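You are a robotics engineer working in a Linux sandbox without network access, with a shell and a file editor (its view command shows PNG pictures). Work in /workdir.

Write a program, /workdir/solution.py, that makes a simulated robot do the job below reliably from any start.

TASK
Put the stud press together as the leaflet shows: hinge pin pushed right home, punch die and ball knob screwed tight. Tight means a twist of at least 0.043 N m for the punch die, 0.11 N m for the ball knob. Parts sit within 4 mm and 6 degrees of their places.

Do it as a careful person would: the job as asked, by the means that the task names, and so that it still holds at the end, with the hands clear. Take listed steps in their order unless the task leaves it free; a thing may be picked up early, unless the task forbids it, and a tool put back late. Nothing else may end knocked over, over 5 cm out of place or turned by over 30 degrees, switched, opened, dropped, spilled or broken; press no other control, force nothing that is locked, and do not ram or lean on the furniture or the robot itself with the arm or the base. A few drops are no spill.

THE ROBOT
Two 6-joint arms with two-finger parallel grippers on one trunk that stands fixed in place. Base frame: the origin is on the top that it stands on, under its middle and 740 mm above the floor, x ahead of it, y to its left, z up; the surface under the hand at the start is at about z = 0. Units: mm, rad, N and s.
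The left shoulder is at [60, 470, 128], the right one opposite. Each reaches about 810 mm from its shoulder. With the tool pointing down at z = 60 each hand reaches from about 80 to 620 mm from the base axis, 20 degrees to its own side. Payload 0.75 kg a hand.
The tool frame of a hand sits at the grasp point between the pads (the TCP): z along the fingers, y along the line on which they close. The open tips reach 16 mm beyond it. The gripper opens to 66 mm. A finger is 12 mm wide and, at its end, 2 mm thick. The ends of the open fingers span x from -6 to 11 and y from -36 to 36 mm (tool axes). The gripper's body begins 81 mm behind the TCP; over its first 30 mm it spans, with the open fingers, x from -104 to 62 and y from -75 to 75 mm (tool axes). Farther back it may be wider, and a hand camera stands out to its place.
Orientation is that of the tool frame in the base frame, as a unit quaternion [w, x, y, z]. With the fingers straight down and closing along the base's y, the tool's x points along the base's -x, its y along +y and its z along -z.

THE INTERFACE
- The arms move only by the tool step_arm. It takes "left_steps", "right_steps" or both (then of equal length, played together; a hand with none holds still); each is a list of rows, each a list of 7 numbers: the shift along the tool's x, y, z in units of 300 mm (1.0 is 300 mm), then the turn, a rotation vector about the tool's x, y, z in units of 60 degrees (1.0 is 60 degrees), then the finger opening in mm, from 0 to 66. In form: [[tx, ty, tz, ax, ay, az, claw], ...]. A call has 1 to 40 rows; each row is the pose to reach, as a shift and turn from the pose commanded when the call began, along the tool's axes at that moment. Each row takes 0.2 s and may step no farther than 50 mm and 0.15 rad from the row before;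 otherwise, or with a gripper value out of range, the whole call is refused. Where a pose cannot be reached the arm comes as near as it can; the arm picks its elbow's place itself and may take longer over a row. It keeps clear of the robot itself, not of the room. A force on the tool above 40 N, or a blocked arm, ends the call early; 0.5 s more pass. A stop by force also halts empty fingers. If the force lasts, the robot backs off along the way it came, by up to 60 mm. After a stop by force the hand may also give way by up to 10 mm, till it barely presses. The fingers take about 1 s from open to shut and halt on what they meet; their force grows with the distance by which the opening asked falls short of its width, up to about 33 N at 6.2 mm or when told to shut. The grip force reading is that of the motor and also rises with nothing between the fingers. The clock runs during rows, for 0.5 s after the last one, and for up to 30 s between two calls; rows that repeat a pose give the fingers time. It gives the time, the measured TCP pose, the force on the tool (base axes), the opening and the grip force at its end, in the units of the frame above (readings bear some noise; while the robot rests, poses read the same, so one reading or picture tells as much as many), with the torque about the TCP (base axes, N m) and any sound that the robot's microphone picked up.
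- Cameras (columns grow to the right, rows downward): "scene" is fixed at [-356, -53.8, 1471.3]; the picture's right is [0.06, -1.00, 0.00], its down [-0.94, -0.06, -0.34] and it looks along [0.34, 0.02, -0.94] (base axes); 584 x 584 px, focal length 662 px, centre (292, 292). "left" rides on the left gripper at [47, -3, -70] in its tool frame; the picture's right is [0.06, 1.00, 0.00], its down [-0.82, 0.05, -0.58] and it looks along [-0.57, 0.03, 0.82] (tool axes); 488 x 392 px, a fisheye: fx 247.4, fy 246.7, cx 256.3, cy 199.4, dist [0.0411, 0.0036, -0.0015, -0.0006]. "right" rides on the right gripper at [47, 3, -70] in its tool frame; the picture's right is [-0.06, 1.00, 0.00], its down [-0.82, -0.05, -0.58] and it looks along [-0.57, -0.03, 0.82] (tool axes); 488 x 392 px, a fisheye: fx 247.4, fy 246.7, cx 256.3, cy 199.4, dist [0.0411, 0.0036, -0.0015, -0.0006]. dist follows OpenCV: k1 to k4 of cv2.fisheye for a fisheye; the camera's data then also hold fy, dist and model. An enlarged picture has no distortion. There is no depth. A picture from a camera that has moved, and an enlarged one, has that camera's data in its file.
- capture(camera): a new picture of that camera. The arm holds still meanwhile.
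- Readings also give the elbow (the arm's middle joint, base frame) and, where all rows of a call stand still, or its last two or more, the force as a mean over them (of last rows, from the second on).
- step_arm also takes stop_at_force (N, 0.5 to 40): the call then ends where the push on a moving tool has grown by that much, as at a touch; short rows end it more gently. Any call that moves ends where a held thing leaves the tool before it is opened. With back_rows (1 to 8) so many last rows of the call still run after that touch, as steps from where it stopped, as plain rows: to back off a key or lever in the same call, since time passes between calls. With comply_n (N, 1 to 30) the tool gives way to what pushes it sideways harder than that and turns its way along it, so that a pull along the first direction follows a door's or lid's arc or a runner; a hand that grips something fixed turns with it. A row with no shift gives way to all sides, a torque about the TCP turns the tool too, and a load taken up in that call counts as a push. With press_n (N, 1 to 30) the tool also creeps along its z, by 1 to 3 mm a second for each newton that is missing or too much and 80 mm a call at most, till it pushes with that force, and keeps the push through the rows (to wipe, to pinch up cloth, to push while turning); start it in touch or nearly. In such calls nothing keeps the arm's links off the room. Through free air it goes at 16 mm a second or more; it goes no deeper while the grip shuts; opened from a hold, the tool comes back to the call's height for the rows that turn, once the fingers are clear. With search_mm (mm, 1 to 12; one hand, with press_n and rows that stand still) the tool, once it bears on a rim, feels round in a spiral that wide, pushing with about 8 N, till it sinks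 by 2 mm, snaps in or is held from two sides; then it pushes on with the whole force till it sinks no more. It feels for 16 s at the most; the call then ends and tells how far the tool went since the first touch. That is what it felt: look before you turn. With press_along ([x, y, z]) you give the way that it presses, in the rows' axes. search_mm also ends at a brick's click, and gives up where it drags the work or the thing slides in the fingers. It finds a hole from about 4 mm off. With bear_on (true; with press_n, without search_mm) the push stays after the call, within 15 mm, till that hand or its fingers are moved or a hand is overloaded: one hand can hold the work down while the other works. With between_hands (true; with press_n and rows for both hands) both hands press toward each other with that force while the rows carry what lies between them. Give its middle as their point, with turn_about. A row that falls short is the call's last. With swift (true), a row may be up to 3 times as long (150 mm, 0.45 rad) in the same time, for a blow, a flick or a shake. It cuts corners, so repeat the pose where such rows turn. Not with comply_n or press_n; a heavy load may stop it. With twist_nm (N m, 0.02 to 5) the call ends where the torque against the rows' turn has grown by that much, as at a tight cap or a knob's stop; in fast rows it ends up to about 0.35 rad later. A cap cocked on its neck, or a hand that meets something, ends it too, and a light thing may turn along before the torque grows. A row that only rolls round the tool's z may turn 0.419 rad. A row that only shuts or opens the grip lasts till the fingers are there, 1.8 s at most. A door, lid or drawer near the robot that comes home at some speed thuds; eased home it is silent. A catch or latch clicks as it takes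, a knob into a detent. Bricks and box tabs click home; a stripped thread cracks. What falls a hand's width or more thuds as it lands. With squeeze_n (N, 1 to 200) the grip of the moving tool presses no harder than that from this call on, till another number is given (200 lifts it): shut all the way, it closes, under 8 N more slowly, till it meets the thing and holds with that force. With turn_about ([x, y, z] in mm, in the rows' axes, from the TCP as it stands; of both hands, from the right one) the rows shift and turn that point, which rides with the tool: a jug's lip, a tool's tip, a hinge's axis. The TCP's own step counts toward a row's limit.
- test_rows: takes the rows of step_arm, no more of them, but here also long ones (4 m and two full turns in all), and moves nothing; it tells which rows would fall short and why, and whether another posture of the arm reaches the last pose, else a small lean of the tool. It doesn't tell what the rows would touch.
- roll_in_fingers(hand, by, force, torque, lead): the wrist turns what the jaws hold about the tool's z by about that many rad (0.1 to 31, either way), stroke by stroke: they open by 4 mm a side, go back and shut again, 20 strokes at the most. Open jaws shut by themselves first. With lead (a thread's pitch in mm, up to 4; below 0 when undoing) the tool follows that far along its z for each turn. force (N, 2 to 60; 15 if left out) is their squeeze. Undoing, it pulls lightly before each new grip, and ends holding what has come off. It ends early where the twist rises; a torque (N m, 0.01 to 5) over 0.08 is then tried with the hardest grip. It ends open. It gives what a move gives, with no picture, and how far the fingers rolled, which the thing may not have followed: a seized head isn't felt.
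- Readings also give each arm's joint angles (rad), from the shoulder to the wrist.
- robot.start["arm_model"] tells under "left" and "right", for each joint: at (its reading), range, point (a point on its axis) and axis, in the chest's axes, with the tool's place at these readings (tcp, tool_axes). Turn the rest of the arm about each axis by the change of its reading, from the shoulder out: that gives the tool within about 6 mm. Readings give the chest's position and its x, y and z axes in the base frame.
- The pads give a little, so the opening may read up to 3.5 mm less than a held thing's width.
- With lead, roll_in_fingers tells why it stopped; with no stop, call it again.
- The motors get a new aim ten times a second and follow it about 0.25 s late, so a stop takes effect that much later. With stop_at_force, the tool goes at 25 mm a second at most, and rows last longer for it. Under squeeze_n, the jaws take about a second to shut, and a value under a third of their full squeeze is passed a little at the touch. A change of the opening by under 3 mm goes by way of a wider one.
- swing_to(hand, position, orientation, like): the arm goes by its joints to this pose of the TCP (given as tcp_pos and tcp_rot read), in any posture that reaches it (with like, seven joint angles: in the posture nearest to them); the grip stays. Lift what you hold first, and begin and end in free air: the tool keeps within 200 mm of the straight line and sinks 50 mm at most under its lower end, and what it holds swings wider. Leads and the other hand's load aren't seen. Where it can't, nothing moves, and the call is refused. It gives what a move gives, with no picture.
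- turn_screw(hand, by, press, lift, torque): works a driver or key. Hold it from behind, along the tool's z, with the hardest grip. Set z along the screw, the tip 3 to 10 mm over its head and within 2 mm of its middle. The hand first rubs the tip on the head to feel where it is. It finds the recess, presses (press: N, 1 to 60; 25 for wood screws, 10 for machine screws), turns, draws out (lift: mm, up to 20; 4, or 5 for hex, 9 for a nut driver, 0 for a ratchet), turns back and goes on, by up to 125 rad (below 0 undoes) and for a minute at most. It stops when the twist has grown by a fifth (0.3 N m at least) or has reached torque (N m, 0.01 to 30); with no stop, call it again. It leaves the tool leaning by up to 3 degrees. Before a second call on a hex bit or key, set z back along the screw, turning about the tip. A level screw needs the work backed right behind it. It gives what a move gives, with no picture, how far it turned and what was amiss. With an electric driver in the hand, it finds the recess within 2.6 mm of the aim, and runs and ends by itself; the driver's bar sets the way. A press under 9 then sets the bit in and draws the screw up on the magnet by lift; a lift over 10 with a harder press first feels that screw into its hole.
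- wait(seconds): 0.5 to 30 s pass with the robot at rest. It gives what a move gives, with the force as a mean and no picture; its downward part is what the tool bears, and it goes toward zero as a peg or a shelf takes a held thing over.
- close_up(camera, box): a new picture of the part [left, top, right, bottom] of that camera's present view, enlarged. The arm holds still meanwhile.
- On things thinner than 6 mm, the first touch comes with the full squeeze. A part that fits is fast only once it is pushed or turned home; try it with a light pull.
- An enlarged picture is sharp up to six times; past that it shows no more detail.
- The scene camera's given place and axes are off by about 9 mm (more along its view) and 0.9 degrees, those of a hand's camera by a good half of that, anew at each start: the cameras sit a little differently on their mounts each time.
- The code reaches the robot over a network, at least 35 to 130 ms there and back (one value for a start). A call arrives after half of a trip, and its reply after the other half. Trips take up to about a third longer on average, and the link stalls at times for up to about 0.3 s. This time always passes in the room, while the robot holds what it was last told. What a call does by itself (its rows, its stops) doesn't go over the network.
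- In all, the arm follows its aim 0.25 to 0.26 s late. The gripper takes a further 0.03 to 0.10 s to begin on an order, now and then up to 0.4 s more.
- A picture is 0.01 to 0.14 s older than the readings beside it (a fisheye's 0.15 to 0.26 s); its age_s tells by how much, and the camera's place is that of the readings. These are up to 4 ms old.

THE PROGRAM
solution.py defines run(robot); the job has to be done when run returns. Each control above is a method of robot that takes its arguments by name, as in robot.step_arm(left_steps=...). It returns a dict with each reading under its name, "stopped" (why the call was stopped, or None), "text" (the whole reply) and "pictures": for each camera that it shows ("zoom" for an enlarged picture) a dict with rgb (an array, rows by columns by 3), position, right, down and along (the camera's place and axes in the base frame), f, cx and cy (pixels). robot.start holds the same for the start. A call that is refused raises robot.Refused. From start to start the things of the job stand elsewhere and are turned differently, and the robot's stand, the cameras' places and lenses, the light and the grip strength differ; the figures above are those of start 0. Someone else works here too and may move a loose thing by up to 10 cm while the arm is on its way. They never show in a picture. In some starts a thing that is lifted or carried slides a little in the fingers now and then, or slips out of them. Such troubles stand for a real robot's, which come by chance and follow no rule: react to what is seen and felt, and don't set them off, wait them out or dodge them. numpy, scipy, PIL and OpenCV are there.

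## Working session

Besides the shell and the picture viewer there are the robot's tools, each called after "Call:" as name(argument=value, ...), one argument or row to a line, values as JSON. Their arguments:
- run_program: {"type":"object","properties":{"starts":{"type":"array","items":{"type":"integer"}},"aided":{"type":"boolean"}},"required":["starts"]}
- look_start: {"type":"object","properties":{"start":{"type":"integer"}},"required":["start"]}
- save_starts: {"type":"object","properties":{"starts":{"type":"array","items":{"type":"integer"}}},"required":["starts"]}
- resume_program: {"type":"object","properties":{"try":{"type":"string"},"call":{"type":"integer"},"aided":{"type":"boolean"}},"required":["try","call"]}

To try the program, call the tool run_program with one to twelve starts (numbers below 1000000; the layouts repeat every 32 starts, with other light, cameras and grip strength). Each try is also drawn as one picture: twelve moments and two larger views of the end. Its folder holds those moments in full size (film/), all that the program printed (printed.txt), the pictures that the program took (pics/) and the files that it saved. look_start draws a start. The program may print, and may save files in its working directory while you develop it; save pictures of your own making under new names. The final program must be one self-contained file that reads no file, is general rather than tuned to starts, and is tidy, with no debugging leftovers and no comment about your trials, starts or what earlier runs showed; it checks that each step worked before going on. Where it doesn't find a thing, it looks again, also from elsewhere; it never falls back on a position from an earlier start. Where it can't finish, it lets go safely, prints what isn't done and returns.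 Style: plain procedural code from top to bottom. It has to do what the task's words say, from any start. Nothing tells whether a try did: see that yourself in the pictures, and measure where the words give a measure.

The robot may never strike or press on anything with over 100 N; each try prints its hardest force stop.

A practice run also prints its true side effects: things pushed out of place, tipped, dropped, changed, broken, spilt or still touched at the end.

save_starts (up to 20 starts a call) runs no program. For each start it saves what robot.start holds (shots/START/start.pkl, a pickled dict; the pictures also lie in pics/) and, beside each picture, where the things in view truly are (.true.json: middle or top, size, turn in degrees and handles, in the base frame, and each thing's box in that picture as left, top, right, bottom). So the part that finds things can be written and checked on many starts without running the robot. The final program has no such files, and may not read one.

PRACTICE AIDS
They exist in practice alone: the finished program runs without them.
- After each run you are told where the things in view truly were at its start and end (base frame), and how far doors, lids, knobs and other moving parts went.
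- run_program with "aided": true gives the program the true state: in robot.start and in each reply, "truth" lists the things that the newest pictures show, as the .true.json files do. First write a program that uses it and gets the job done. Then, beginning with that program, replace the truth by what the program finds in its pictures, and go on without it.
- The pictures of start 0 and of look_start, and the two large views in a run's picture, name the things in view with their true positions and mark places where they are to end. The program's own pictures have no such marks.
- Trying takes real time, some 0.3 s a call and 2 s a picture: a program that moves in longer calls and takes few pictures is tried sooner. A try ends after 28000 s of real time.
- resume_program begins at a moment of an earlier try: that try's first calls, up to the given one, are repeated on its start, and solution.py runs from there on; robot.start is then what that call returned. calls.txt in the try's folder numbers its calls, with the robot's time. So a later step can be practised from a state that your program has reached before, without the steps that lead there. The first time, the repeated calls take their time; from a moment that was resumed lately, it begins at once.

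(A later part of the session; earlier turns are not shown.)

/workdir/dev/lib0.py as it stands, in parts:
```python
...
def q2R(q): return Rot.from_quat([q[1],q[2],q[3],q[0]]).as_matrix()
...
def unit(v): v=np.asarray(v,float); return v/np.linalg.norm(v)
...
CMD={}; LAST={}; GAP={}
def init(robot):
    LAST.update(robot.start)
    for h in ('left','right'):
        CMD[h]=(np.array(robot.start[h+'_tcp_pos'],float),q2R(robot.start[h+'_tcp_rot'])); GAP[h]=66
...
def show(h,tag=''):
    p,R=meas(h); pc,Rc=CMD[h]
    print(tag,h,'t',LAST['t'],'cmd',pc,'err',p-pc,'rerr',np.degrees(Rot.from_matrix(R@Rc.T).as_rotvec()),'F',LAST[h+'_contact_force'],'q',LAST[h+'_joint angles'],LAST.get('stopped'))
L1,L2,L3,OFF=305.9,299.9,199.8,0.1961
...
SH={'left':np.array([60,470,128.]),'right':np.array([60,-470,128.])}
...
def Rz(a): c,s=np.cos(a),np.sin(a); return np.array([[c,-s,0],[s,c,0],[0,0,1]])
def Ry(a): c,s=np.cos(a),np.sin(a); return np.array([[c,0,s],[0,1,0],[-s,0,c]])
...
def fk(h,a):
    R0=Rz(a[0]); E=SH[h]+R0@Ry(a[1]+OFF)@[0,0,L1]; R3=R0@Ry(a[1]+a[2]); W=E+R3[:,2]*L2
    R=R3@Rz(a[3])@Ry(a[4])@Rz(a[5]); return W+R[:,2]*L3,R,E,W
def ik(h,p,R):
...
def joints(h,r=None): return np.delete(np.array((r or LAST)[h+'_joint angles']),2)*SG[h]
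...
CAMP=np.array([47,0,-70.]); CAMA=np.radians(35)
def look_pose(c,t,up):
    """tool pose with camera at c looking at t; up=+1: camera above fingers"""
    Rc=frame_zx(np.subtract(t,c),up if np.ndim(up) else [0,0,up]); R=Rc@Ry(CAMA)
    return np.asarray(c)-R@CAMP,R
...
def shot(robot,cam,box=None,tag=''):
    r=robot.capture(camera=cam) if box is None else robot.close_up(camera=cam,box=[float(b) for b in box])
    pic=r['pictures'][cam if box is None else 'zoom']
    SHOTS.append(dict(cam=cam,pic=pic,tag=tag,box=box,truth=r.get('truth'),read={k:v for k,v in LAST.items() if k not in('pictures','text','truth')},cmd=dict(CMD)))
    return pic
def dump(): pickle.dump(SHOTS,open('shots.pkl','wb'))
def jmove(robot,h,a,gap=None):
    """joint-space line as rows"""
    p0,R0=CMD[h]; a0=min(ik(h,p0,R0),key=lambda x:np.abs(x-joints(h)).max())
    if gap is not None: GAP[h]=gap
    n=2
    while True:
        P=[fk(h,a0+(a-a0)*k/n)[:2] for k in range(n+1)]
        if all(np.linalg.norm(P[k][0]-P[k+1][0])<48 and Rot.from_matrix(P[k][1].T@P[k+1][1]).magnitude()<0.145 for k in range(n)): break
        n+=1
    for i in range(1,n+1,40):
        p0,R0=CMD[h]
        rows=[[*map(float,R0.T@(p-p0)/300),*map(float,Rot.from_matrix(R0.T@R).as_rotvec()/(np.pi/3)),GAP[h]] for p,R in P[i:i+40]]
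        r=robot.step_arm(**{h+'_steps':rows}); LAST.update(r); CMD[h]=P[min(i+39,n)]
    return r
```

View /tmp/m.png

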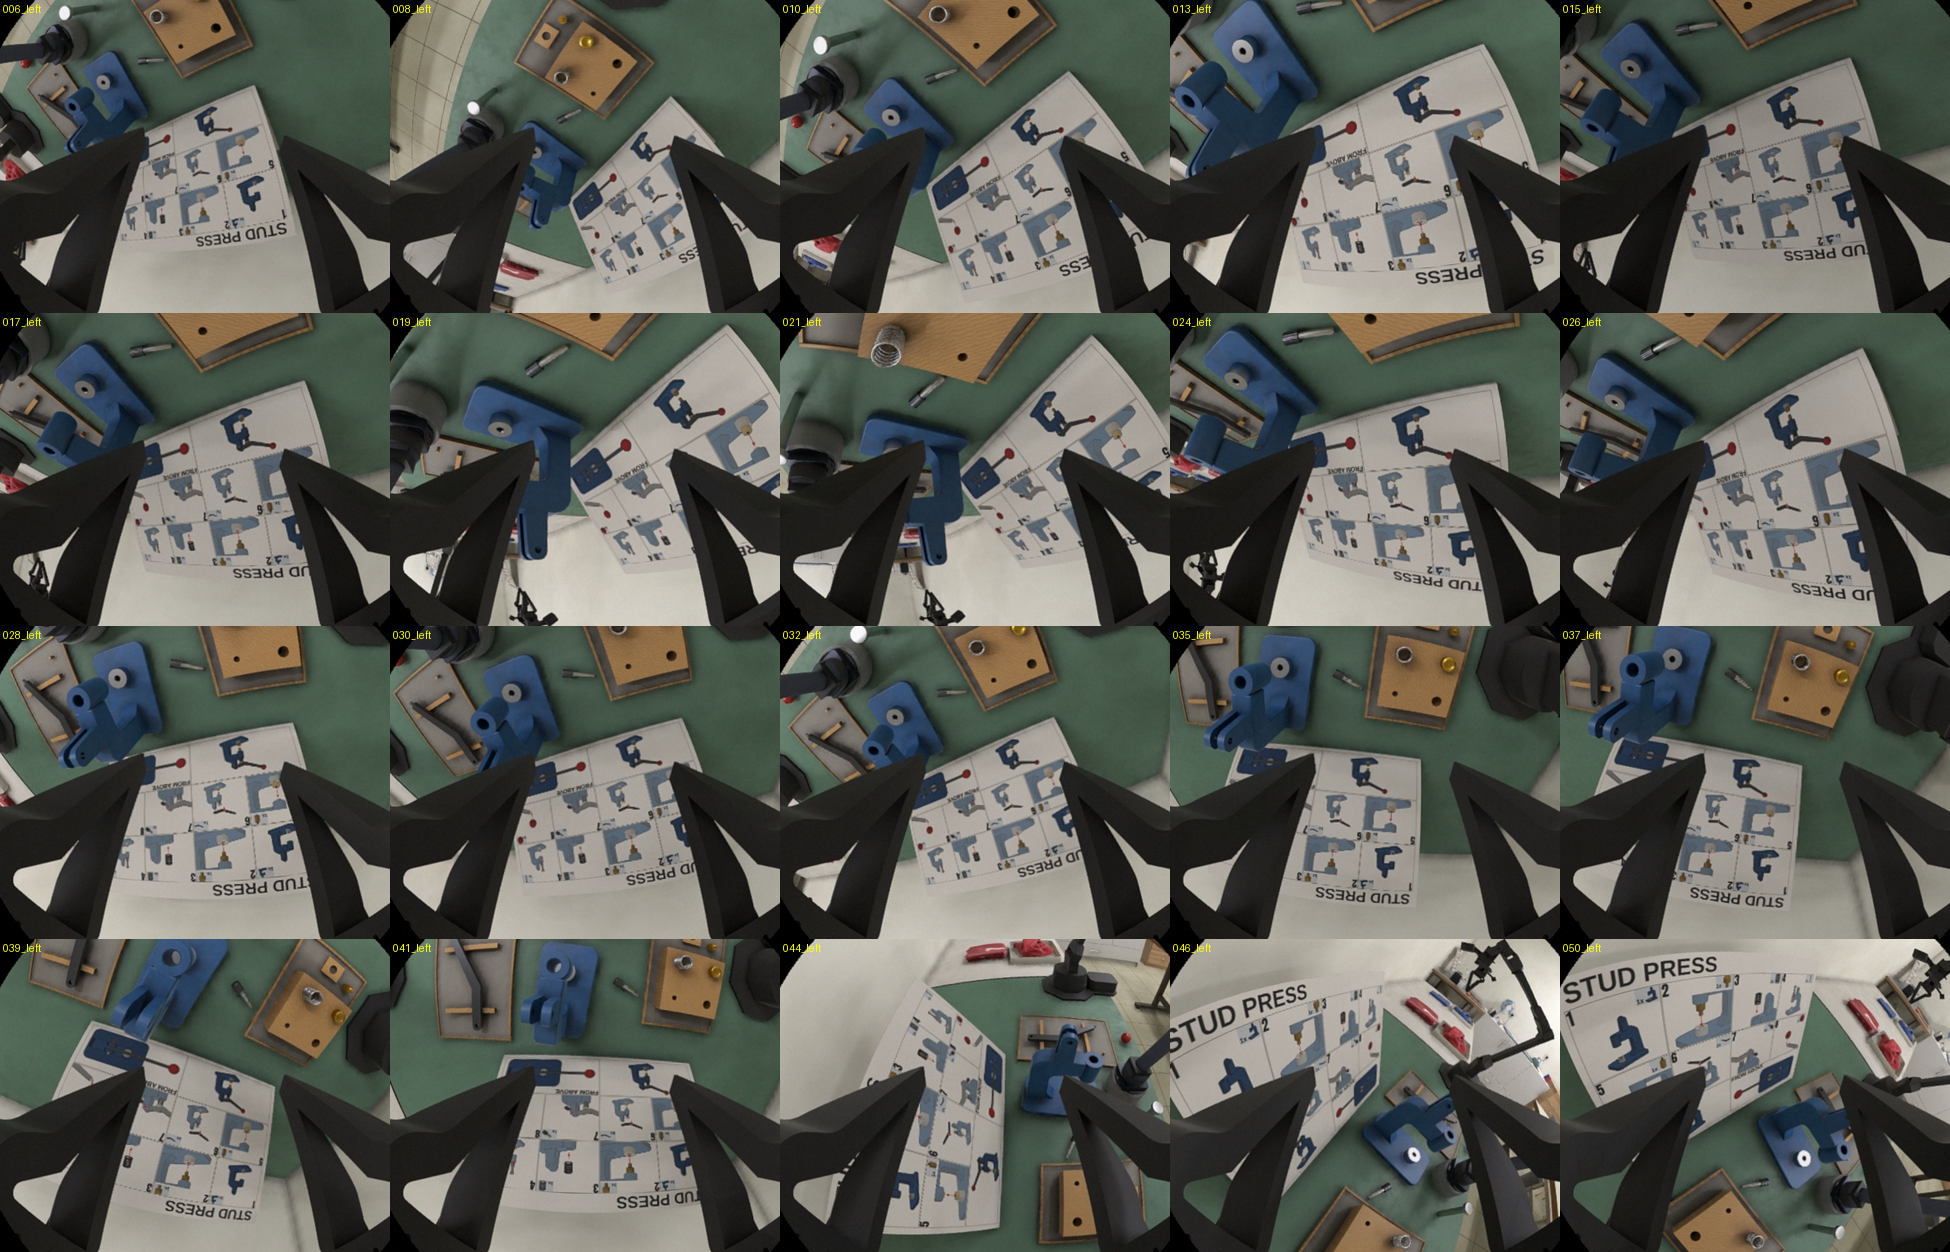

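View /tmp/f.png

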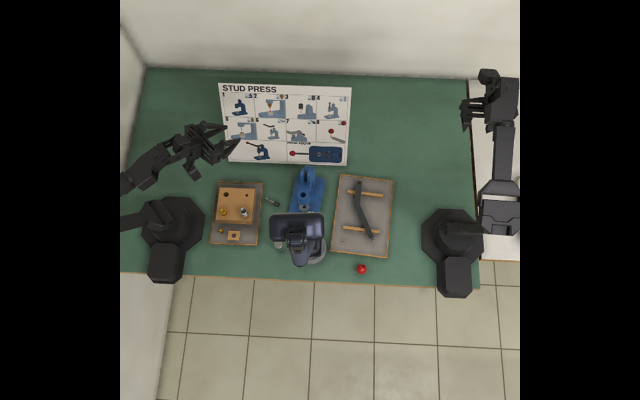

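```bash
cd /workdir; cat > dev/vis0.py <<'EOF'
import numpy as np, cv2, pickle, sys
sys.path.insert(0,'/workdir/dev')
from lib0 import *
from scipy.optimize import least_squares
def camR(pic):
    M=np.stack([pic['right'],pic['down'],pic['along']],1); u,_,v=np.linalg.svd(M); return u@v
def projc(pic,X):
    if pic.get('model')=='fisheye':
        r=np.hypot(X[...,0],X[...,1])+1e-9; t=np.arctan2(r,X[...,2]); k=pic['dist']; t2=t*t
        s=t*(1+t2*(k[0]+t2*(k[1]+t2*(k[2]+t2*k[3]))))/r
    else: s=1/X[...,2]
    return np.stack([pic['cx']+pic['f']*s*X[...,0],pic['cy']+pic.get('fy',pic['f'])*s*X[...,1]],-1)
def rayc(pic,uv):
    uv=np.asarray(uv,float); x=(uv[...,0]-pic['cx'])/pic['f']; y=(uv[...,1]-pic['cy'])/pic.get('fy',pic['f'])
    if pic.get('model')=='fisheye':
        td=np.hypot(x,y)+1e-12; t=td.copy(); k=pic['dist']
        for _ in range(8): t2=t*t; t=td/(1+t2*(k[0]+t2*(k[1]+t2*(k[2]+t2*k[3]))))
        return np.stack([x/td*np.sin(t),y/td*np.sin(t),np.cos(t)],-1)
    d=np.stack([x,y,np.ones_like(x)],-1); return d/np.linalg.norm(d,axis=-1,keepdims=True)
def rv(w): return Rot.from_rotvec(w).as_matrix()
EOF
cat > dev/leaf.py <<'EOF'
from vis0 import *
S=pickle.load(open('/workdir/runs/004_start0/shots.pkl','rb'))
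p=S[0]['pic']; g=cv2.cvtColor(p['rgb'],cv2.COLOR_RGB2BGR)
c0=np.array([(8,124),(566,143),(544,469),(53,451)],float)
out=[]
for c in c0.astype(int):
    x0,y0=max(0,c[0]-15),c[1]-15
    out.append(cv2.resize(g[y0:y0+30,x0:x0+30],None,fx=10,fy=10,interpolation=cv2.INTER_NEAREST)); print(x0,y0)
cv2.imwrite('/tmp/m.png',np.hstack(out))
print({k:v for k,v in p.items() if k!='rgb'})
R=camR(p)
for c,z in zip(c0,(265,265,0,0)):
    d=R@rayc(p,c); print(p['position']+d*(z-p['position'][2])/d[2])
EOF
cd dev; python3 leaf.py
```

```text
0 109
551 128
529 454
38 436
{'position': array([-356. ,  -53.8, 1471.3]), 'right': array([ 0.06, -1.  ,  0.  ]), 'down': array([-0.94, -0.06, -0.34]), 'along': array([ 0.34,  0.02, -0.94]), 'f': 1884.6, 'cx': 433.0, 'cy': 611.1, 'age_s': 0.064}
[454.36 314.87 265.  ]
[ 462.62 -104.87  265.  ]
[ 315.21 -108.84    0.  ]
[307.04 312.24   0.  ]
```

View /tmp/m.png

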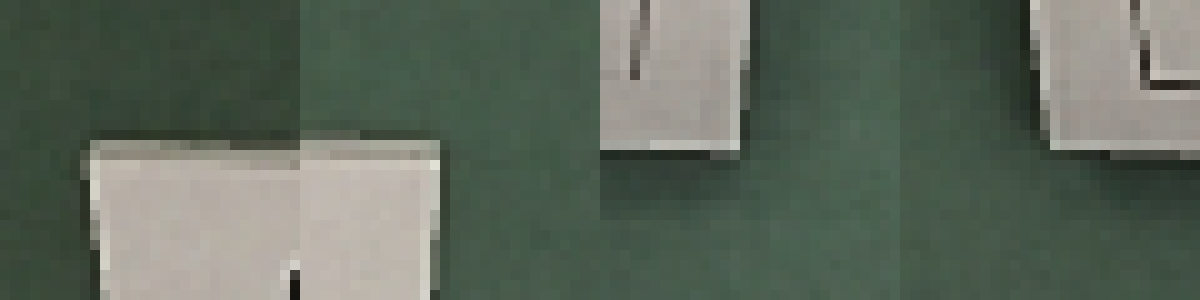

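```bash
cd /workdir; cat > dev/leaf.py <<'EOF'
from vis0 import *
S=pickle.load(open('/workdir/runs/004_start0/shots.pkl','rb'))
p=S[0]['pic']; 
c0=np.array([(8.4,124.6),(564.5,143.4),(542.4,468.8),(52.4,450.6)],float)
H=297.
Hm=cv2.getPerspectiveTransform(np.float32([[0,0],[420,0],[420,H],[0,H]]),np.float32(c0))
TEX=cv2.warpPerspective(cv2.cvtColor(p['rgb'],cv2.COLOR_RGB2GRAY),Hm@np.diag([.5,.5,1]),(840,594),flags=cv2.WARP_INVERSE_MAP|cv2.INTER_CUBIC)
TEXB=cv2.GaussianBlur(TEX,(0,0),1.2)
th=np.radians(62)
def leafX(uv,o=(306.5,312,1.5),yaw=0,th=th,sv=1):
    u,v=uv[...,0],(H-uv[...,1])*sv
    X=np.stack([v*np.cos(th),-(u-210),v*np.sin(th)],-1)
    return X@Rz(yaw).T+np.array(o)-[0,210,0]
sift=cv2.SIFT_create()
def match(pic,R,c):
    im=cv2.cvtColor(pic['rgb'],cv2.COLOR_RGB2GRAY)
    U=np.stack(np.meshgrid(np.arange(420.),np.arange(297.)),-1)
    T1=cv2.resize(cv2.GaussianBlur(TEX,(0,0),1.3),(420,297),interpolation=cv2.INTER_NEAREST)
    def nrm(a): a=a.astype(np.float32); m=cv2.GaussianBlur(a,(0,0),8); return np.clip(128+(a-m)/(m+20)*200,0,255).astype(np.uint8)
    for it in range(4):
        m=projc(pic,(leafX(U)-c)@R).astype(np.float32)
        W=cv2.remap(im,m[...,0],m[...,1],cv2.INTER_CUBIC)
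        if it==0:
            k1,d1=sift.detectAndCompute(nrm(T1),None); k2,d2=sift.detectAndCompute(nrm(W),None)
            ms=[a for a,b in cv2.BFMatcher().knnMatch(d1,d2,k=2) if a.distance<0.8*b.distance]
            a=np.float32([k1[x.queryIdx].pt for x in ms]); b=np.float32([k2[x.trainIdx].pt for x in ms])
            if len(a)<8: return None
            _,ok=cv2.findHomography(a,b,cv2.RANSAC,3.0); ok=ok.ravel()>0
        else:
            a=cv2.goodFeaturesToTrack(T1,300,0.03,8)[:,0]
            b,st,e=cv2.calcOpticalFlowPyrLK(nrm(T1),nrm(W),a,None,winSize=(15,15),maxLevel=1)
            ok=(st.ravel()>0)&(e.ravel()<22)&(np.linalg.norm(a-b,axis=1)<4)
        a,b=a[ok].astype(float),b[ok].astype(float)
        if len(a)<8: return None
        px=projc(pic,(leafX(b)-c)@R)
        f=lambda x:(projc(pic,(leafX(a)-c-x[:3])@(rv(x[3:])@R))-px).ravel()
        s=least_squares(f,np.zeros(6),loss='cauchy',f_scale=0.4,x_scale=[1,1,1,.003,.003,.003]); c=c+s.x[:3]; R=rv(s.x[3:])@R
    e=np.linalg.norm(s.fun.reshape(-1,2),axis=1); ok=e<0.8
    return R,c,a[ok],px[ok],np.median(e)
if __name__=='__main__':
  for run in sys.argv[1:]:
    S=pickle.load(open(f'/workdir/runs/{run}/shots.pkl','rb')); D=[]
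    print(run)
    for s in S:
        if s['cam']=='scene': continue
        pic=s['pic']; h=s['cam']; R0,c0=camR(pic),np.array(pic['position'])
        m=match(pic,R0,c0)
        if m is None: print('fail'); continue
        R,c,a,px,e=m
        p=np.array(s['read'][h+'_tcp_pos']); Rt=q2R(s['read'][h+'_tcp_rot'])
        dR=R@R0.T; pt=c+dR@(p-c0); w=np.degrees(Rot.from_matrix(dR).as_rotvec())
        print(h[0],len(a),round(e,2),'q',joints(h,s['read']),'dTCP',(pt-p).round(1),'dW',w.round(1),'tool',(Rt.T@w).round(1))
        D.append(dict(h=h,q=joints(h,s['read']),p=p,Rt=Rt,R0=R0,c0=c0,R=R,c=c,a=a,px=px,pic={k:v for k,v in pic.items() if k!='rgb'},cmd=s['cmd'][h]))
    pickle.dump(D,open(f'/workdir/runs/{run}/leaf.pkl','wb'))
EOF
cd dev; python3 leaf.py 004_start0 004_start32; python3 leaf.py 004_start64 >/dev/null
```

```text
004_start0
l 196 0.23 q [-0.93 -0.5   1.64 -0.01  1.8  -0.38] dTCP [ -6.3   9.4 -19.7] dW [ 0.2  1.1 -0.2] tool [0.5 1.1 0.1]
l 150 0.2 q [-1.29 -0.49  1.68  0.07  1.88 -0.25] dTCP [ -8.2   9.8 -22. ] dW [-0.3  0.8  0.5] tool [ 0.8  0.2 -0.6]
l 156 0.26 q [-1.17 -0.3   1.73  0.1   1.6  -0.35] dTCP [-16.7  12.7 -14.9] dW [ 0.5  1.4 -1.8] tool [0.9 1.2 1.8]
l 161 0.28 q [-1.14 -0.29  1.94  0.2   1.21 -0.59] dTCP [ -9.2   8.1 -14.4] dW [ 1.   1.8 -0.7] tool [0.4 2.  0.6]
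l 183 0.26 q [-1.36 -0.59  2.16  0.38  1.24 -0.84] dTCP [ -0.8   0.2 -20.5] dW [1.  2.2 0.1] tool [ 0.3  2.4 -0.2]
l 185 0.24 q [-1.4  -0.61  2.22  0.35  1.16 -0.86] dTCP [ -0.7   9.5 -19.1] dW [1.3 0.7 0.5] tool [-0.8  1.3 -0.2]
l 118 0.31 q [-1.49 -0.52  2.31  0.47  0.94 -0.58] dTCP [ -0.4  12.3 -18.2] dW [0.8 1.4 2.6] tool [-0.5  1.9 -2.4]
l 124 0.25 q [-1.59 -0.68  2.42  0.54  1.03 -0.62] dTCP [ -0.1   8.7 -22.7] dW [1.3 0.8 0.8] tool [-0.1  1.6 -0.4]
l 175 0.24 q [-1.43 -0.66  2.48  0.57  0.84 -1.13] dTCP [  0.8   8.4 -18.7] dW [1.8 0.4 0.1] tool [-1.2  1.3  0.6]
l 179 0.24 q [-0.88 -0.65  2.42  0.01  0.78 -0.08] dTCP [ -9.1   1.5 -20.5] dW [0.7 0.7 0.6] tool [-0.4  1.  -0.5]
l 175 0.31 q [-1.24 -0.24  1.58  0.1   1.67 -0.92] dTCP [ -6.3   9.7 -26.2] dW [-1.   0.2 -2.1] tool [ 1.4 -0.   1.9]
l 188 0.29 q [-1.46 -0.19  1.53  0.23  1.71 -1.  ] dTCP [ -4.8  13.6 -22.1] dW [ 0.3  1.8 -0.3] tool [0.5 1.8 0.3]
l 189 0.27 q [-1.51 -0.28  1.53  0.24  1.84 -0.92] dTCP [ -6.9   7.3 -26.8] dW [ 0.7  0.6 -0.6] tool [-0.2  0.8  0.7]
l 146 0.35 q [-1.36 -0.23  1.57  0.13  1.75 -1.44] dTCP [-10.1  10.5 -20. ] dW [ 0.7  0.  -2.4] tool [-0.4  0.1  2.5]
l 135 0.34 q [-1.39 -0.17  1.51  0.13  1.78 -1.56] dTCP [ -7.4  10.6 -22. ] dW [ 0.7  0.8 -0.8] tool [-0.7  0.6  0.9]
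l 162 0.34 q [-1.38  0.22  1.06  0.16  1.84 -1.7 ] dTCP [ -8.   13.9 -16. ] dW [ 1.1  1.3 -0.7] tool [-1.4  0.8  0.9]
l 167 0.38 q [-1.21  0.38  0.66 -0.01  2.12 -1.23] dTCP [-15.1   5.8 -18.7] dW [ 0.6 -0.3 -0.5] tool [-0.6 -0.4  0.5]
l 163 0.23 q [-0.42 -0.52  2.05 -0.99  1.04 -1.67] dTCP [-8.7 -4.6 -3. ] dW [-1.  -1.3 -3.4] tool [-2.2  1.8  2.5]
l 151 0.26 q [-0.25 -0.66  2.33 -1.25  0.91 -2.15] dTCP [-1.8 -1.6 -3.5] dW [-2.1 -2.7 -2.4] tool [-2.9  1.9  2.3]
l 180 0.27 q [-0.84 -0.73  2.24 -0.14  0.52  2.87] dTCP [ -1.7   5.7 -16.8] dW [-1.   0.5 -0.5] tool [-1.1  0.1 -0.7]
004_start32
l 193 0.24 q [-0.93 -0.5   1.64 -0.01  1.8  -0.38] dTCP [ -7.6   3.2 -11.3] dW [ 0.1  0.  -0.5] tool [0.  0.1 0.5]
l 149 0.24 q [-1.3  -0.5   1.68  0.06  1.88 -0.26] dTCP [ -8.    5.4 -15. ] dW [ 0.1 -0.4 -0.3] tool [-0.3 -0.1  0.4]
l 160 0.29 q [-1.17 -0.3   1.73  0.09  1.6  -0.35] dTCP [-10.7   7.7  -7.9] dW [ 0.3  0.1 -0.6] tool [-0.1  0.2  0.7]
l 167 0.29 q [-1.14 -0.3   1.93  0.19  1.21 -0.59] dTCP [-5.7  5.8 -5.3] dW [0.8 0.8 0.2] tool [-0.3  1.1 -0.1]
l 177 0.27 q [-1.36 -0.59  2.16  0.37  1.23 -0.84] dTCP [ -0.4   2.8 -10.3] dW [0.9 0.9 0.8] tool [-0.6  1.3 -0.5]
l 180 0.26 q [-1.41 -0.61  2.22  0.35  1.15 -0.87] dTCP [ -1.4   7.8 -11. ] dW [1.1 0.2 0.8] tool [-1.1  0.8 -0.4]
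l 127 0.29 q [-1.49 -0.52  2.31  0.48  0.93 -0.58] dTCP [-1.2 10.4 -9. ] dW [0.7 0.6 2.3] tool [-1.   1.2 -1.8]
l 128 0.27 q [-1.58 -0.67  2.42  0.54  1.03 -0.61] dTCP [ -1.2   5.6 -11.9] dW [0.8 0.2 1.6] tool [-0.9  1.1 -1. ]
l 169 0.24 q [-1.43 -0.66  2.48  0.57  0.83 -1.14] dTCP [ 2.4  8.9 -8.7] dW [1.  0.1 1.8] tool [-1.8  0.5 -1. ]
l 176 0.25 q [-0.89 -0.65  2.42  0.01  0.78 -0.09] dTCP [-3.   3.  -7.2] dW [0.1 0.  1.1] tool [-0.6  0.  -0.9]
l 179 0.31 q [-1.24 -0.25  1.58  0.1   1.67 -0.92] dTCP [ -3.6   8.5 -15.5] dW [-0.2 -0.3 -1.1] tool [ 0.3 -0.2  1.1]
l 186 0.3 q [-1.46 -0.2   1.53  0.23  1.71 -1.  ] dTCP [ -4.3  10.1 -12.9] dW [ 1.   0.3 -0.1] tool [-0.7  0.7  0.3]
l 183 0.29 q [-1.51 -0.28  1.52  0.24  1.84 -0.92] dTCP [ -4.5   6.2 -16.8] dW [ 1.1 -0.3 -0.1] tool [-1.   0.2  0.4]
l 151 0.32 q [-1.36 -0.23  1.57  0.12  1.75 -1.44] dTCP [ -4.1  10.4 -12.6] dW [ 1.3 -0.2 -0.6] tool [-1.2 -0.3  0.8]
l 140 0.34 q [-1.39 -0.18  1.51  0.13  1.78 -1.56] dTCP [ -3.7  12.7 -13.5] dW [ 1.6  0.  -0.7] tool [-1.5 -0.3  0.9]
l 151 0.36 q [-1.38  0.23  1.04  0.16  1.85 -1.7 ] dTCP [-2.9 14.  -8.9] dW [ 2.   0.6 -0.2] tool [-2.1 -0.1  0.5]
l 171 0.36 q [-1.21  0.38  0.65 -0.02  2.12 -1.22] dTCP [-6.8  6.  -9.7] dW [ 1.3 -0.8 -0.3] tool [-1.3 -0.9  0.3]
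l 150 0.23 q [-0.41 -0.52  2.06 -1.    1.04 -1.67] dTCP [-5.8  9.3 -5.9] dW [-1.4 -0.4 -2.5] tool [-1.7  2.   1.2]
l 139 0.27 q [-0.25 -0.67  2.34 -1.27  0.91 -2.14] dTCP [-6.8  8.  -7.2] dW [-2.4 -1.6 -2.7] tool [-3.4  1.4  1.3]
l 161 0.27 q [-0.83 -0.73  2.24 -0.16  0.53  2.88] dTCP [ -9.2  13.1 -18.4] dW [-1.9  1.8 -0.8] tool [-1.8 -0.4 -1.9]
```

```bash
cd /workdir; cat > dev/fit1.py <<'EOF'
from leaf import *
def gtorque(h,a):
    p,R,E,W=fk(h,a); S=SH[h]; g=np.array([0,0,-9.81e-3])
    ax1=Rz(a[0])[:,1]; f=(W-E)/L2; ax4=(Rz(a[0])@Ry(a[1]+a[2])@Rz(a[3]))[:,1]
    hand=[(0.75,W+R@[-12,0,85])]; fore=hand+[(0.7,E+f*170)]; up=fore+[(0.8,S+(E-S)*0.65)]
    T=lambda ms,o,ax: sum(m*np.cross(c-o,g)@ax for m,c in ms)
    return np.array([0,T(up,S,ax1),T(fore,E,ax1),T(hand,W,f),T(hand,W,ax4),T(hand,W,R[:,2])])
def exactq(h,p,R,q): return min(ik(h,p,R),key=lambda x:np.abs(x-q).max())
def fit(D,use,verbose=True):
    for d in D:
        d['qe']=exactq(d['h'],d['p'],d['Rt'],d['q']); d['tau']=gtorque(d['h'],d['qe'])
        d['cm']=d['Rt'].T@(d['c0']-d['p']); d['Rm']=d['Rt'].T@d['R0']
        d['qc']=exactq(d['h'],*d['cmd'],d['q']); d['fr']=d['qc']-d['qe']
    sig=dict(off=[.05]*6,k=[.03]*6,b=[.02]*6,fr=[1]*6,cp=[5]*3,cr=[.01]*3,lp=[1.,1,1],lr=[.005,.01],sv=[.01],tr=[.05]*3,tp=[5]*3,len=[2]*3)
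    names=[n for n in sig if n in use]; s=np.concatenate([sig[n] for n in names])
    def unpack(x):
        P={n:np.zeros(len(sig[n])) for n in sig}; i=0
        for n in names: P[n]=x[i:i+len(sig[n])]*sig[n]; i+=len(sig[n])
        return P
    def campose(P,d):
        q=d['qe']+P['off']+P['k']*d['tau']+P['b']*np.tanh(d['tau']/0.03)+P['fr']*d['fr']
        p,R,E,W=fk(d['h'],q); p=p+unit(E-SH[d['h']])*P['len'][0]+unit(W-E)*P['len'][1]
        return p+R@(d['cm']+P['cp']),R@rv(P['cr'])@d['Rm'],p,R
    def res(x):
        P=unpack(x); out=[]
        for d in D:
            c,R,_,_=campose(P,d)
            X=leafX(d['a'][::4],np.array((306.5,312,1.5))+P['lp'],P['lr'][0],th+P['lr'][1],1+P['sv'][0])
            out.append((projc(d['pic'],(X-c)@R)-d['px'][::4]).ravel())
        return np.concatenate(out+[x*1.0])
    r=least_squares(res,np.zeros(len(s)),max_nfev=15); P=unpack(r.x)
    print(use,'rms px',np.sqrt(np.mean(r.fun[:-len(s)]**2)).round(3))
    for n in names: print('   ',n,np.round(P[n]*(57.3 if n in('off','k','b','cr','lr') else 1),2))
    if verbose:
      for d in D:
        c,R,p,Rt=campose(P,d); print('  ',(d['c']-c).round(1),np.degrees(Rot.from_matrix(d['R']@R.T).as_rotvec()).round(2),'tcp',(p-d['p']).round(1),np.degrees(Rot.from_matrix(Rt@d['Rt'].T).as_rotvec()).round(1),d['tau'])
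if __name__=='__main__':
  for run in sys.argv[1:]:
    D=pickle.load(open(f'/workdir/runs/{run}/leaf.pkl','rb')); print(run)
    base=['off','cp','cr','lp','lr','sv']
    fit(D,base,False); fit(D,base+['k'],False); fit(D,base+['k','b'],False); fit(D,base+['k','b','fr'],run.endswith('t0'))
EOF
cd dev; python3 fit1.py 004_start0 004_start32
```

```text
004_start0
['off', 'cp', 'cr', 'lp', 'lr', 'sv'] rms px 2.626
    off [ 0.9   0.68 -1.58 -1.69  2.77 -0.95]
    cp [ 8.82 -8.04  1.04]
    cr [-0.57 -0.25  0.12]
    lp [-2.45  0.33 12.51]
    lr [ 1.17 -1.69]
    sv [0.02]
['off', 'cp', 'cr', 'lp', 'lr', 'sv', 'k'] rms px 2.469
    off [ 0.68  1.36 -4.02 -1.44  2.34 -1.78]
    k [-0.   -0.13  0.53  2.29  2.46  5.25]
    cp [  5.71 -10.35   8.65]
    cr [-0.93  0.31  0.27]
    lp [ 0.63 -4.85  2.76]
    lr [ 1.37 -1.84]
    sv [0.03]
['off', 'cp', 'cr', 'lp', 'lr', 'sv', 'k', 'b'] rms px 2.281
    off [ 0.57 -0.38 -2.07 -1.33  3.8  -1.31]
    k [ 0.    0.08  0.35  3.57  3.85 -1.22]
    b [-0.   -0.06 -0.33 -0.35 -1.83  0.42]
    cp [ 4.8  -9.09  4.5 ]
    cr [-0.64  0.87  0.17]
    lp [-2.71  0.41  7.36]
    lr [ 1.28 -1.57]
    sv [0.02]
['off', 'cp', 'cr', 'lp', 'lr', 'sv', 'k', 'b', 'fr'] rms px 1.691
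    off [ 0.72 -1.01  2.05 -2.18  2.46 -1.16]
    k [ 0.    0.05 -0.78  4.99  3.17 -1.  ]
    b [-0.   -0.16  0.33 -1.28 -1.01  1.1 ]
    fr [-1.84 -0.55 -0.53 -1.12 -1.86 -0.6 ]
    cp [ 0.8  -9.06 10.34]
    cr [-0.33  0.75  0.26]
    lp [ 0.51 -3.48  5.46]
    lr [ 0.95 -0.68]
    sv [0.01]
   [  6.7  12.6 -13.7] [-0.68 -0.42 -1.2 ] tcp [-7.8  7.1  3.5] [0.2 1.1 1.2] [ 0.    1.49  3.28 -0.02  0.21 -0.01]
   [  4.5   7.  -15.6] [-1.05  0.14 -0.57] tcp [-4.6  8.3  4.3] [-0.1  0.6  1.3] [ 0.    1.52  3.26 -0.06  0.13  0.  ]
   [  0.4  13.2 -10.7] [-0.74  0.28 -1.99] tcp [-9.3  7.2  7.1] [0.4 0.8 0.3] [ 0.    2.88  3.49 -0.09  0.15  0.  ]
   [  3.7  11.3 -10. ] [-0.65 -0.27 -1.83] tcp [-8.8  7.7  5.8] [0.8 1.7 1.2] [ 0.    3.03  3.62 -0.16  0.25  0.  ]
   [  6.6   4.3 -12.4] [-0.03 -0.39 -2.04] tcp [-4.7  7.5  2.1] [0.3 2.2 2.2] [ 0.    1.38  3.63 -0.27  0.24  0.  ]
   [  5.1  11.2 -12.5] [-0.51 -1.18 -1.93] tcp [-3.1 10.3  2. ] [1.  1.5 2.5] [ 0.    1.3   3.65 -0.25  0.26 -0.  ]
   [  2.6   9.1 -10.4] [-0.99 -0.49 -1.04] tcp [ 1.5 11.9  2.5] [1.  1.8 3.6] [ 0.    1.75  3.62 -0.25  0.27  0.02]
   [  4.5   9.7 -12.7] [ 0.13 -0.85 -1.87] tcp [0.3 7.2 1.4] [0.3 1.7 2.5] [ 0.    0.9   3.63 -0.3   0.23  0.02]
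   [  5.8  13.7 -13.3] [ 0.72 -1.54 -2.51] tcp [-3.1  8.4  2.2] [0.3 1.6 2.7] [ 0.    0.98  3.61 -0.3   0.25 -0.01]
   [  0.4   4.7 -12.8] [-0.68 -1.3  -1.05] tcp [-5.9  7.9  0.1] [0.6 1.7 1.7] [ 0.    1.12  3.73 -0.01  0.42 -0.  ]
   [  2.   16.6 -20.2] [-1.33 -1.37 -2.68] tcp [-6.1  6.1  2.9] [-0.3  1.   0.8] [ 0.    3.14  3.42 -0.13  0.14 -0.  ]
   [  4.5  14.8 -13.6] [-1.09 -0.28 -1.06] tcp [-6.7  9.   2.2] [0.8 1.5 0.9] [ 0.    3.41  3.38 -0.21  0.11  0.  ]
   [  0.7  10.1 -15.8] [-0.46 -0.91 -1.51] tcp [-4.6  6.2 -0.2] [0.4 1.  1.1] [ 0.    2.76  3.28 -0.2   0.09  0.01]
   [ -4.2  14.2 -16.5] [-0.17 -1.54 -2.51] tcp [-8.5  8.   5.8] [0.6 0.8 0.4] [ 0.    3.12  3.32 -0.16  0.05 -0.  ]
   [ -5.7  11.7 -14.3] [-0.53 -1.   -1.73] tcp [-4.8  9.8  2.5] [1.  1.  1.1] [ 0.    3.43  3.29 -0.17  0.01 -0.  ]
   [-6.4 14.3 -8.7] [-0.32 -0.7  -1.51] tcp [-6.2  9.7  3.1] [1.3 1.2 1.1] [ 0.    5.64  3.23 -0.18  0.   -0.  ]
   [ -8.8   9.  -12.3] [-1.38 -1.47 -1.34] tcp [-6.7  8.1  3.8] [1.7 0.4 1.1] [ 0.    6.17  2.93 -0.07  0.02  0.  ]
   [-10.4   6.   -9.7] [ 0.22 -2.19 -1.47] tcp [-10.1  -0.6   7.7] [-0.6  1.  -1.4] [ 0.    1.8   3.69  0.41  0.19 -0.02]
   [-6.6  7.  -8.5] [-0.86 -1.1  -0.76] tcp [-7.3 -2.   9.4] [-0.6 -1.  -1.6] [0.   1.01 3.68 0.47 0.06 0.04]
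   [-8.5  3.6 -9.1] [ 0.19 -1.49 -0.69] tcp [-6.4  3.6 -0.5] [-0.7  2.7  0.3] [0.   0.89 3.89 0.08 0.52 0.03]
004_start32
['off', 'cp', 'cr', 'lp', 'lr', 'sv'] rms px 1.221
    off [ 1.48  0.25 -0.43 -2.48  1.94 -0.44]
    cp [-2.03 -6.55 -3.8 ]
    cr [-0.9  -0.66 -0.04]
    lp [-1.59 -0.88  5.02]
    lr [ 1.13 -2.08]
    sv [0.02]
['off', 'cp', 'cr', 'lp', 'lr', 'sv', 'k'] rms px 1.146
    off [ 1.42  1.04 -1.74 -2.42  2.01 -0.76]
    k [-0.   -0.12  0.18  0.83  0.66 -1.75]
    cp [-2.71 -7.17 -1.31]
    cr [-1.01 -0.56  0.04]
    lp [-0.   -3.63  2.51]
    lr [ 1.27 -2.08]
    sv [0.02]
['off', 'cp', 'cr', 'lp', 'lr', 'sv', 'k', 'b'] rms px 1.059
    off [ 1.39  0.25 -1.   -2.39  2.85 -0.6 ]
    k [ 0.   -0.02  0.11  1.49  1.21  0.11]
    b [ 0.    0.04 -0.16 -0.21 -0.97 -0.08]
    cp [-3.22 -6.44 -3.12]
    cr [-0.87 -0.31  0.08]
    lp [-1.33 -1.52  4.93]
    lr [ 1.22 -1.98]
    sv [0.02]
['off', 'cp', 'cr', 'lp', 'lr', 'sv', 'k', 'b', 'fr'] rms px 0.76
    off [ 1.35  0.    0.35 -2.55  2.28 -0.65]
    k [ 0.   -0.06 -0.16  0.96  0.68 -0.09]
    b [-0.    0.    0.06 -0.06 -0.74 -0.21]
    fr [-0.43 -0.2  -0.24 -0.42 -1.05 -0.57]
    cp [-5.6  -4.18 -3.95]
    cr [-0.53 -0.05  0.08]
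    lp [-2.34 -0.81  5.28]
    lr [ 1.51 -2.15]
    sv [0.01]
```

```bash
cd /workdir; python3 - <<'EOF'
s=open('dev/lib0.py').read()
s=s.replace("def jmove(robot,h,a,gap=None):","def jmove(robot,h,a,gap=None,hold=4):").replace("    for i in range(1,n+1,40):\n        p0,R0=CMD[h]\n        rows","    P+=[P[-1]]*hold; n+=hold\n    for i in range(1,n+1,40):\n        p0,R0=CMD[h]\n        rows")
s=s.replace("    print(tag,h,'t'","    log(tag,h,'t'")
s+='''
def log(*a):
    with open('log.txt','a') as f: print(*a,file=f)
'''
open('dev/lib0.py','w').write(s)
EOF
cat dev/lib0.py > solution.py; cat >> solution.py <<'EOF'
def run(robot):
    init(robot)
    rng=np.random.default_rng(2)
    shot(robot,'scene')
    for h,s in (('left',1),('right',-1)):
        home=joints(h); poses=[]
        while len(poses)<28:
            c=np.array([rng.uniform(60,330),s*rng.uniform(40,330),rng.uniform(150,420)])
            t=np.array([rng.uniform(220,380),rng.uniform(-50,170),rng.uniform(30,130)])
            p,R=look_pose(c,t,rng.choice([-1,1])); R=R@Rz(rng.uniform(-.9,.9)); p=c-R@CAMP
            pts=[p+R@np.array(v) for v in [(0,36,16),(0,-36,16),(-104,75,-81),(-104,-75,-81),(62,75,-81),(62,-75,-81),(0,0,-240),(-104,0,-130)]]
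            if any(q[2]<(270 if abs(q[1]-20)<130 else 130) or q[0]>360 or np.hypot(q[0],q[1])<100 or q[1]>590 for q in pts): continue
            so=[a for a in ik(h,p,R) if a[4]>0.3 and abs(a[3])<2.2 and abs(fk(h,a)[2][1])<575]
            if so: poses.append(so[0])
        cur=home
        while poses:
            k=int(np.argmin([np.abs(a-cur).sum() for a in poses])); cur=poses.pop(k)
            r=jmove(robot,h,cur); show(h)
            if r['stopped']: dump(); print(r['stopped']); return
            shot(robot,h)
            if len(poses)%7==0:
                jmove(robot,h,cur+0.1,hold=0); jmove(robot,h,cur); shot(robot,h,tag='+')
                jmove(robot,h,cur-0.1,hold=0); jmove(robot,h,cur); shot(robot,h,tag='-')
        jmove(robot,h,home)
    dump()
EOF
```

```text
(no output)
```

Call:
run_program(
  starts=[0,32],
)

```text
start 0: the program ran to its end; ended at 208 s after 163 calls; force stops 0; side effects: none; picture: runs/005_start0/film.png
truly, at the start (base frame, mm): stud press frame middle [172.0, 24.0, 105.0], turned -98.0 degrees; cup die middle [100.0, 295.0, 46.0], turned -90.0 degrees; return spring middle [100.0, 225.0, 61.0], turned -90.0 degrees; ram middle [-11.0, 99.0, 48.0], turned 8.0 degrees; press lever middle [138.0, -178.0, 23.0], turned -77.0 degrees; hinge pin middle [160.0, 144.0, 7.0], turned 156.0 degrees; punch die middle [44.0, 302.0, 21.0], turned -42.0 degrees; ball knob middle [-62.0, -168.0, 15.0], turned 93.0 degrees; die tray middle [115.0, 260.0, 29.0], turned -90.0 degrees; stud press leaflet middle [403.0, 102.0, 133.0], turned -90.0 degrees
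truly, at the end (base frame, mm): stud press frame middle [172.0, 24.0, 105.0], turned -98.0 degrees; cup die middle [100.0, 295.0, 46.0], turned -90.0 degrees; return spring middle [100.0, 225.0, 61.0], turned -90.0 degrees; ram middle [-11.0, 99.0, 48.0], turned 8.0 degrees; press lever middle [138.0, -178.0, 23.0], turned -77.0 degrees; hinge pin middle [160.0, 144.0, 7.0], turned 156.0 degrees; punch die middle [44.0, 302.0, 21.0], turned -42.0 degrees; ball knob middle [-62.0, -168.0, 15.0], turned 93.0 degrees; die tray middle [115.0, 260.0, 29.0], turned -90.0 degrees; stud press leaflet middle [403.0, 102.0, 133.0], turned -90.0 degrees

start 32: the program ran to its end; ended at 211 s after 163 calls; force stops 0; side effects: none; picture: runs/005_start32/film.png
truly, at the start (base frame, mm): stud press frame middle [172.0, 24.0, 105.0], turned -98.0 degrees; cup die middle [100.0, 295.0, 46.0], turned -90.0 degrees; return spring middle [100.0, 225.0, 61.0], turned -90.0 degrees; press lever middle [138.0, -178.0, 23.0], turned -77.0 degrees; hinge pin middle [160.0, 144.0, 7.0], turned 156.0 degrees; punch die middle [44.0, 302.0, 21.0], turned -42.0 degrees; ball knob middle [-62.0, -168.0, 15.0], turned 93.0 degrees; stud press leaflet middle [403.0, 102.0, 133.0], turned -90.0 degrees; die tray middle [115.0, 260.0, 29.0], turned -90.0 degrees
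truly, at the end (base frame, mm): stud press frame middle [172.0, 24.0, 105.0], turned -98.0 degrees; cup die middle [100.0, 295.0, 46.0], turned -90.0 degrees; return spring middle [100.0, 225.0, 61.0], turned -90.0 degrees; ram middle [-11.0, 99.0, 48.0], turned 8.0 degrees; press lever middle [138.0, -178.0, 23.0], turned -77.0 degrees; hinge pin middle [160.0, 144.0, 7.0], turned 156.0 degrees; punch die middle [44.0, 302.0, 21.0], turned -42.0 degrees; ball knob middle [-62.0, -168.0, 15.0], turned 93.0 degrees; stud press leaflet middle [403.0, 102.0, 133.0], turned -90.0 degrees; die tray middle [115.0, 260.0, 29.0], turned -90.0 degrees
```

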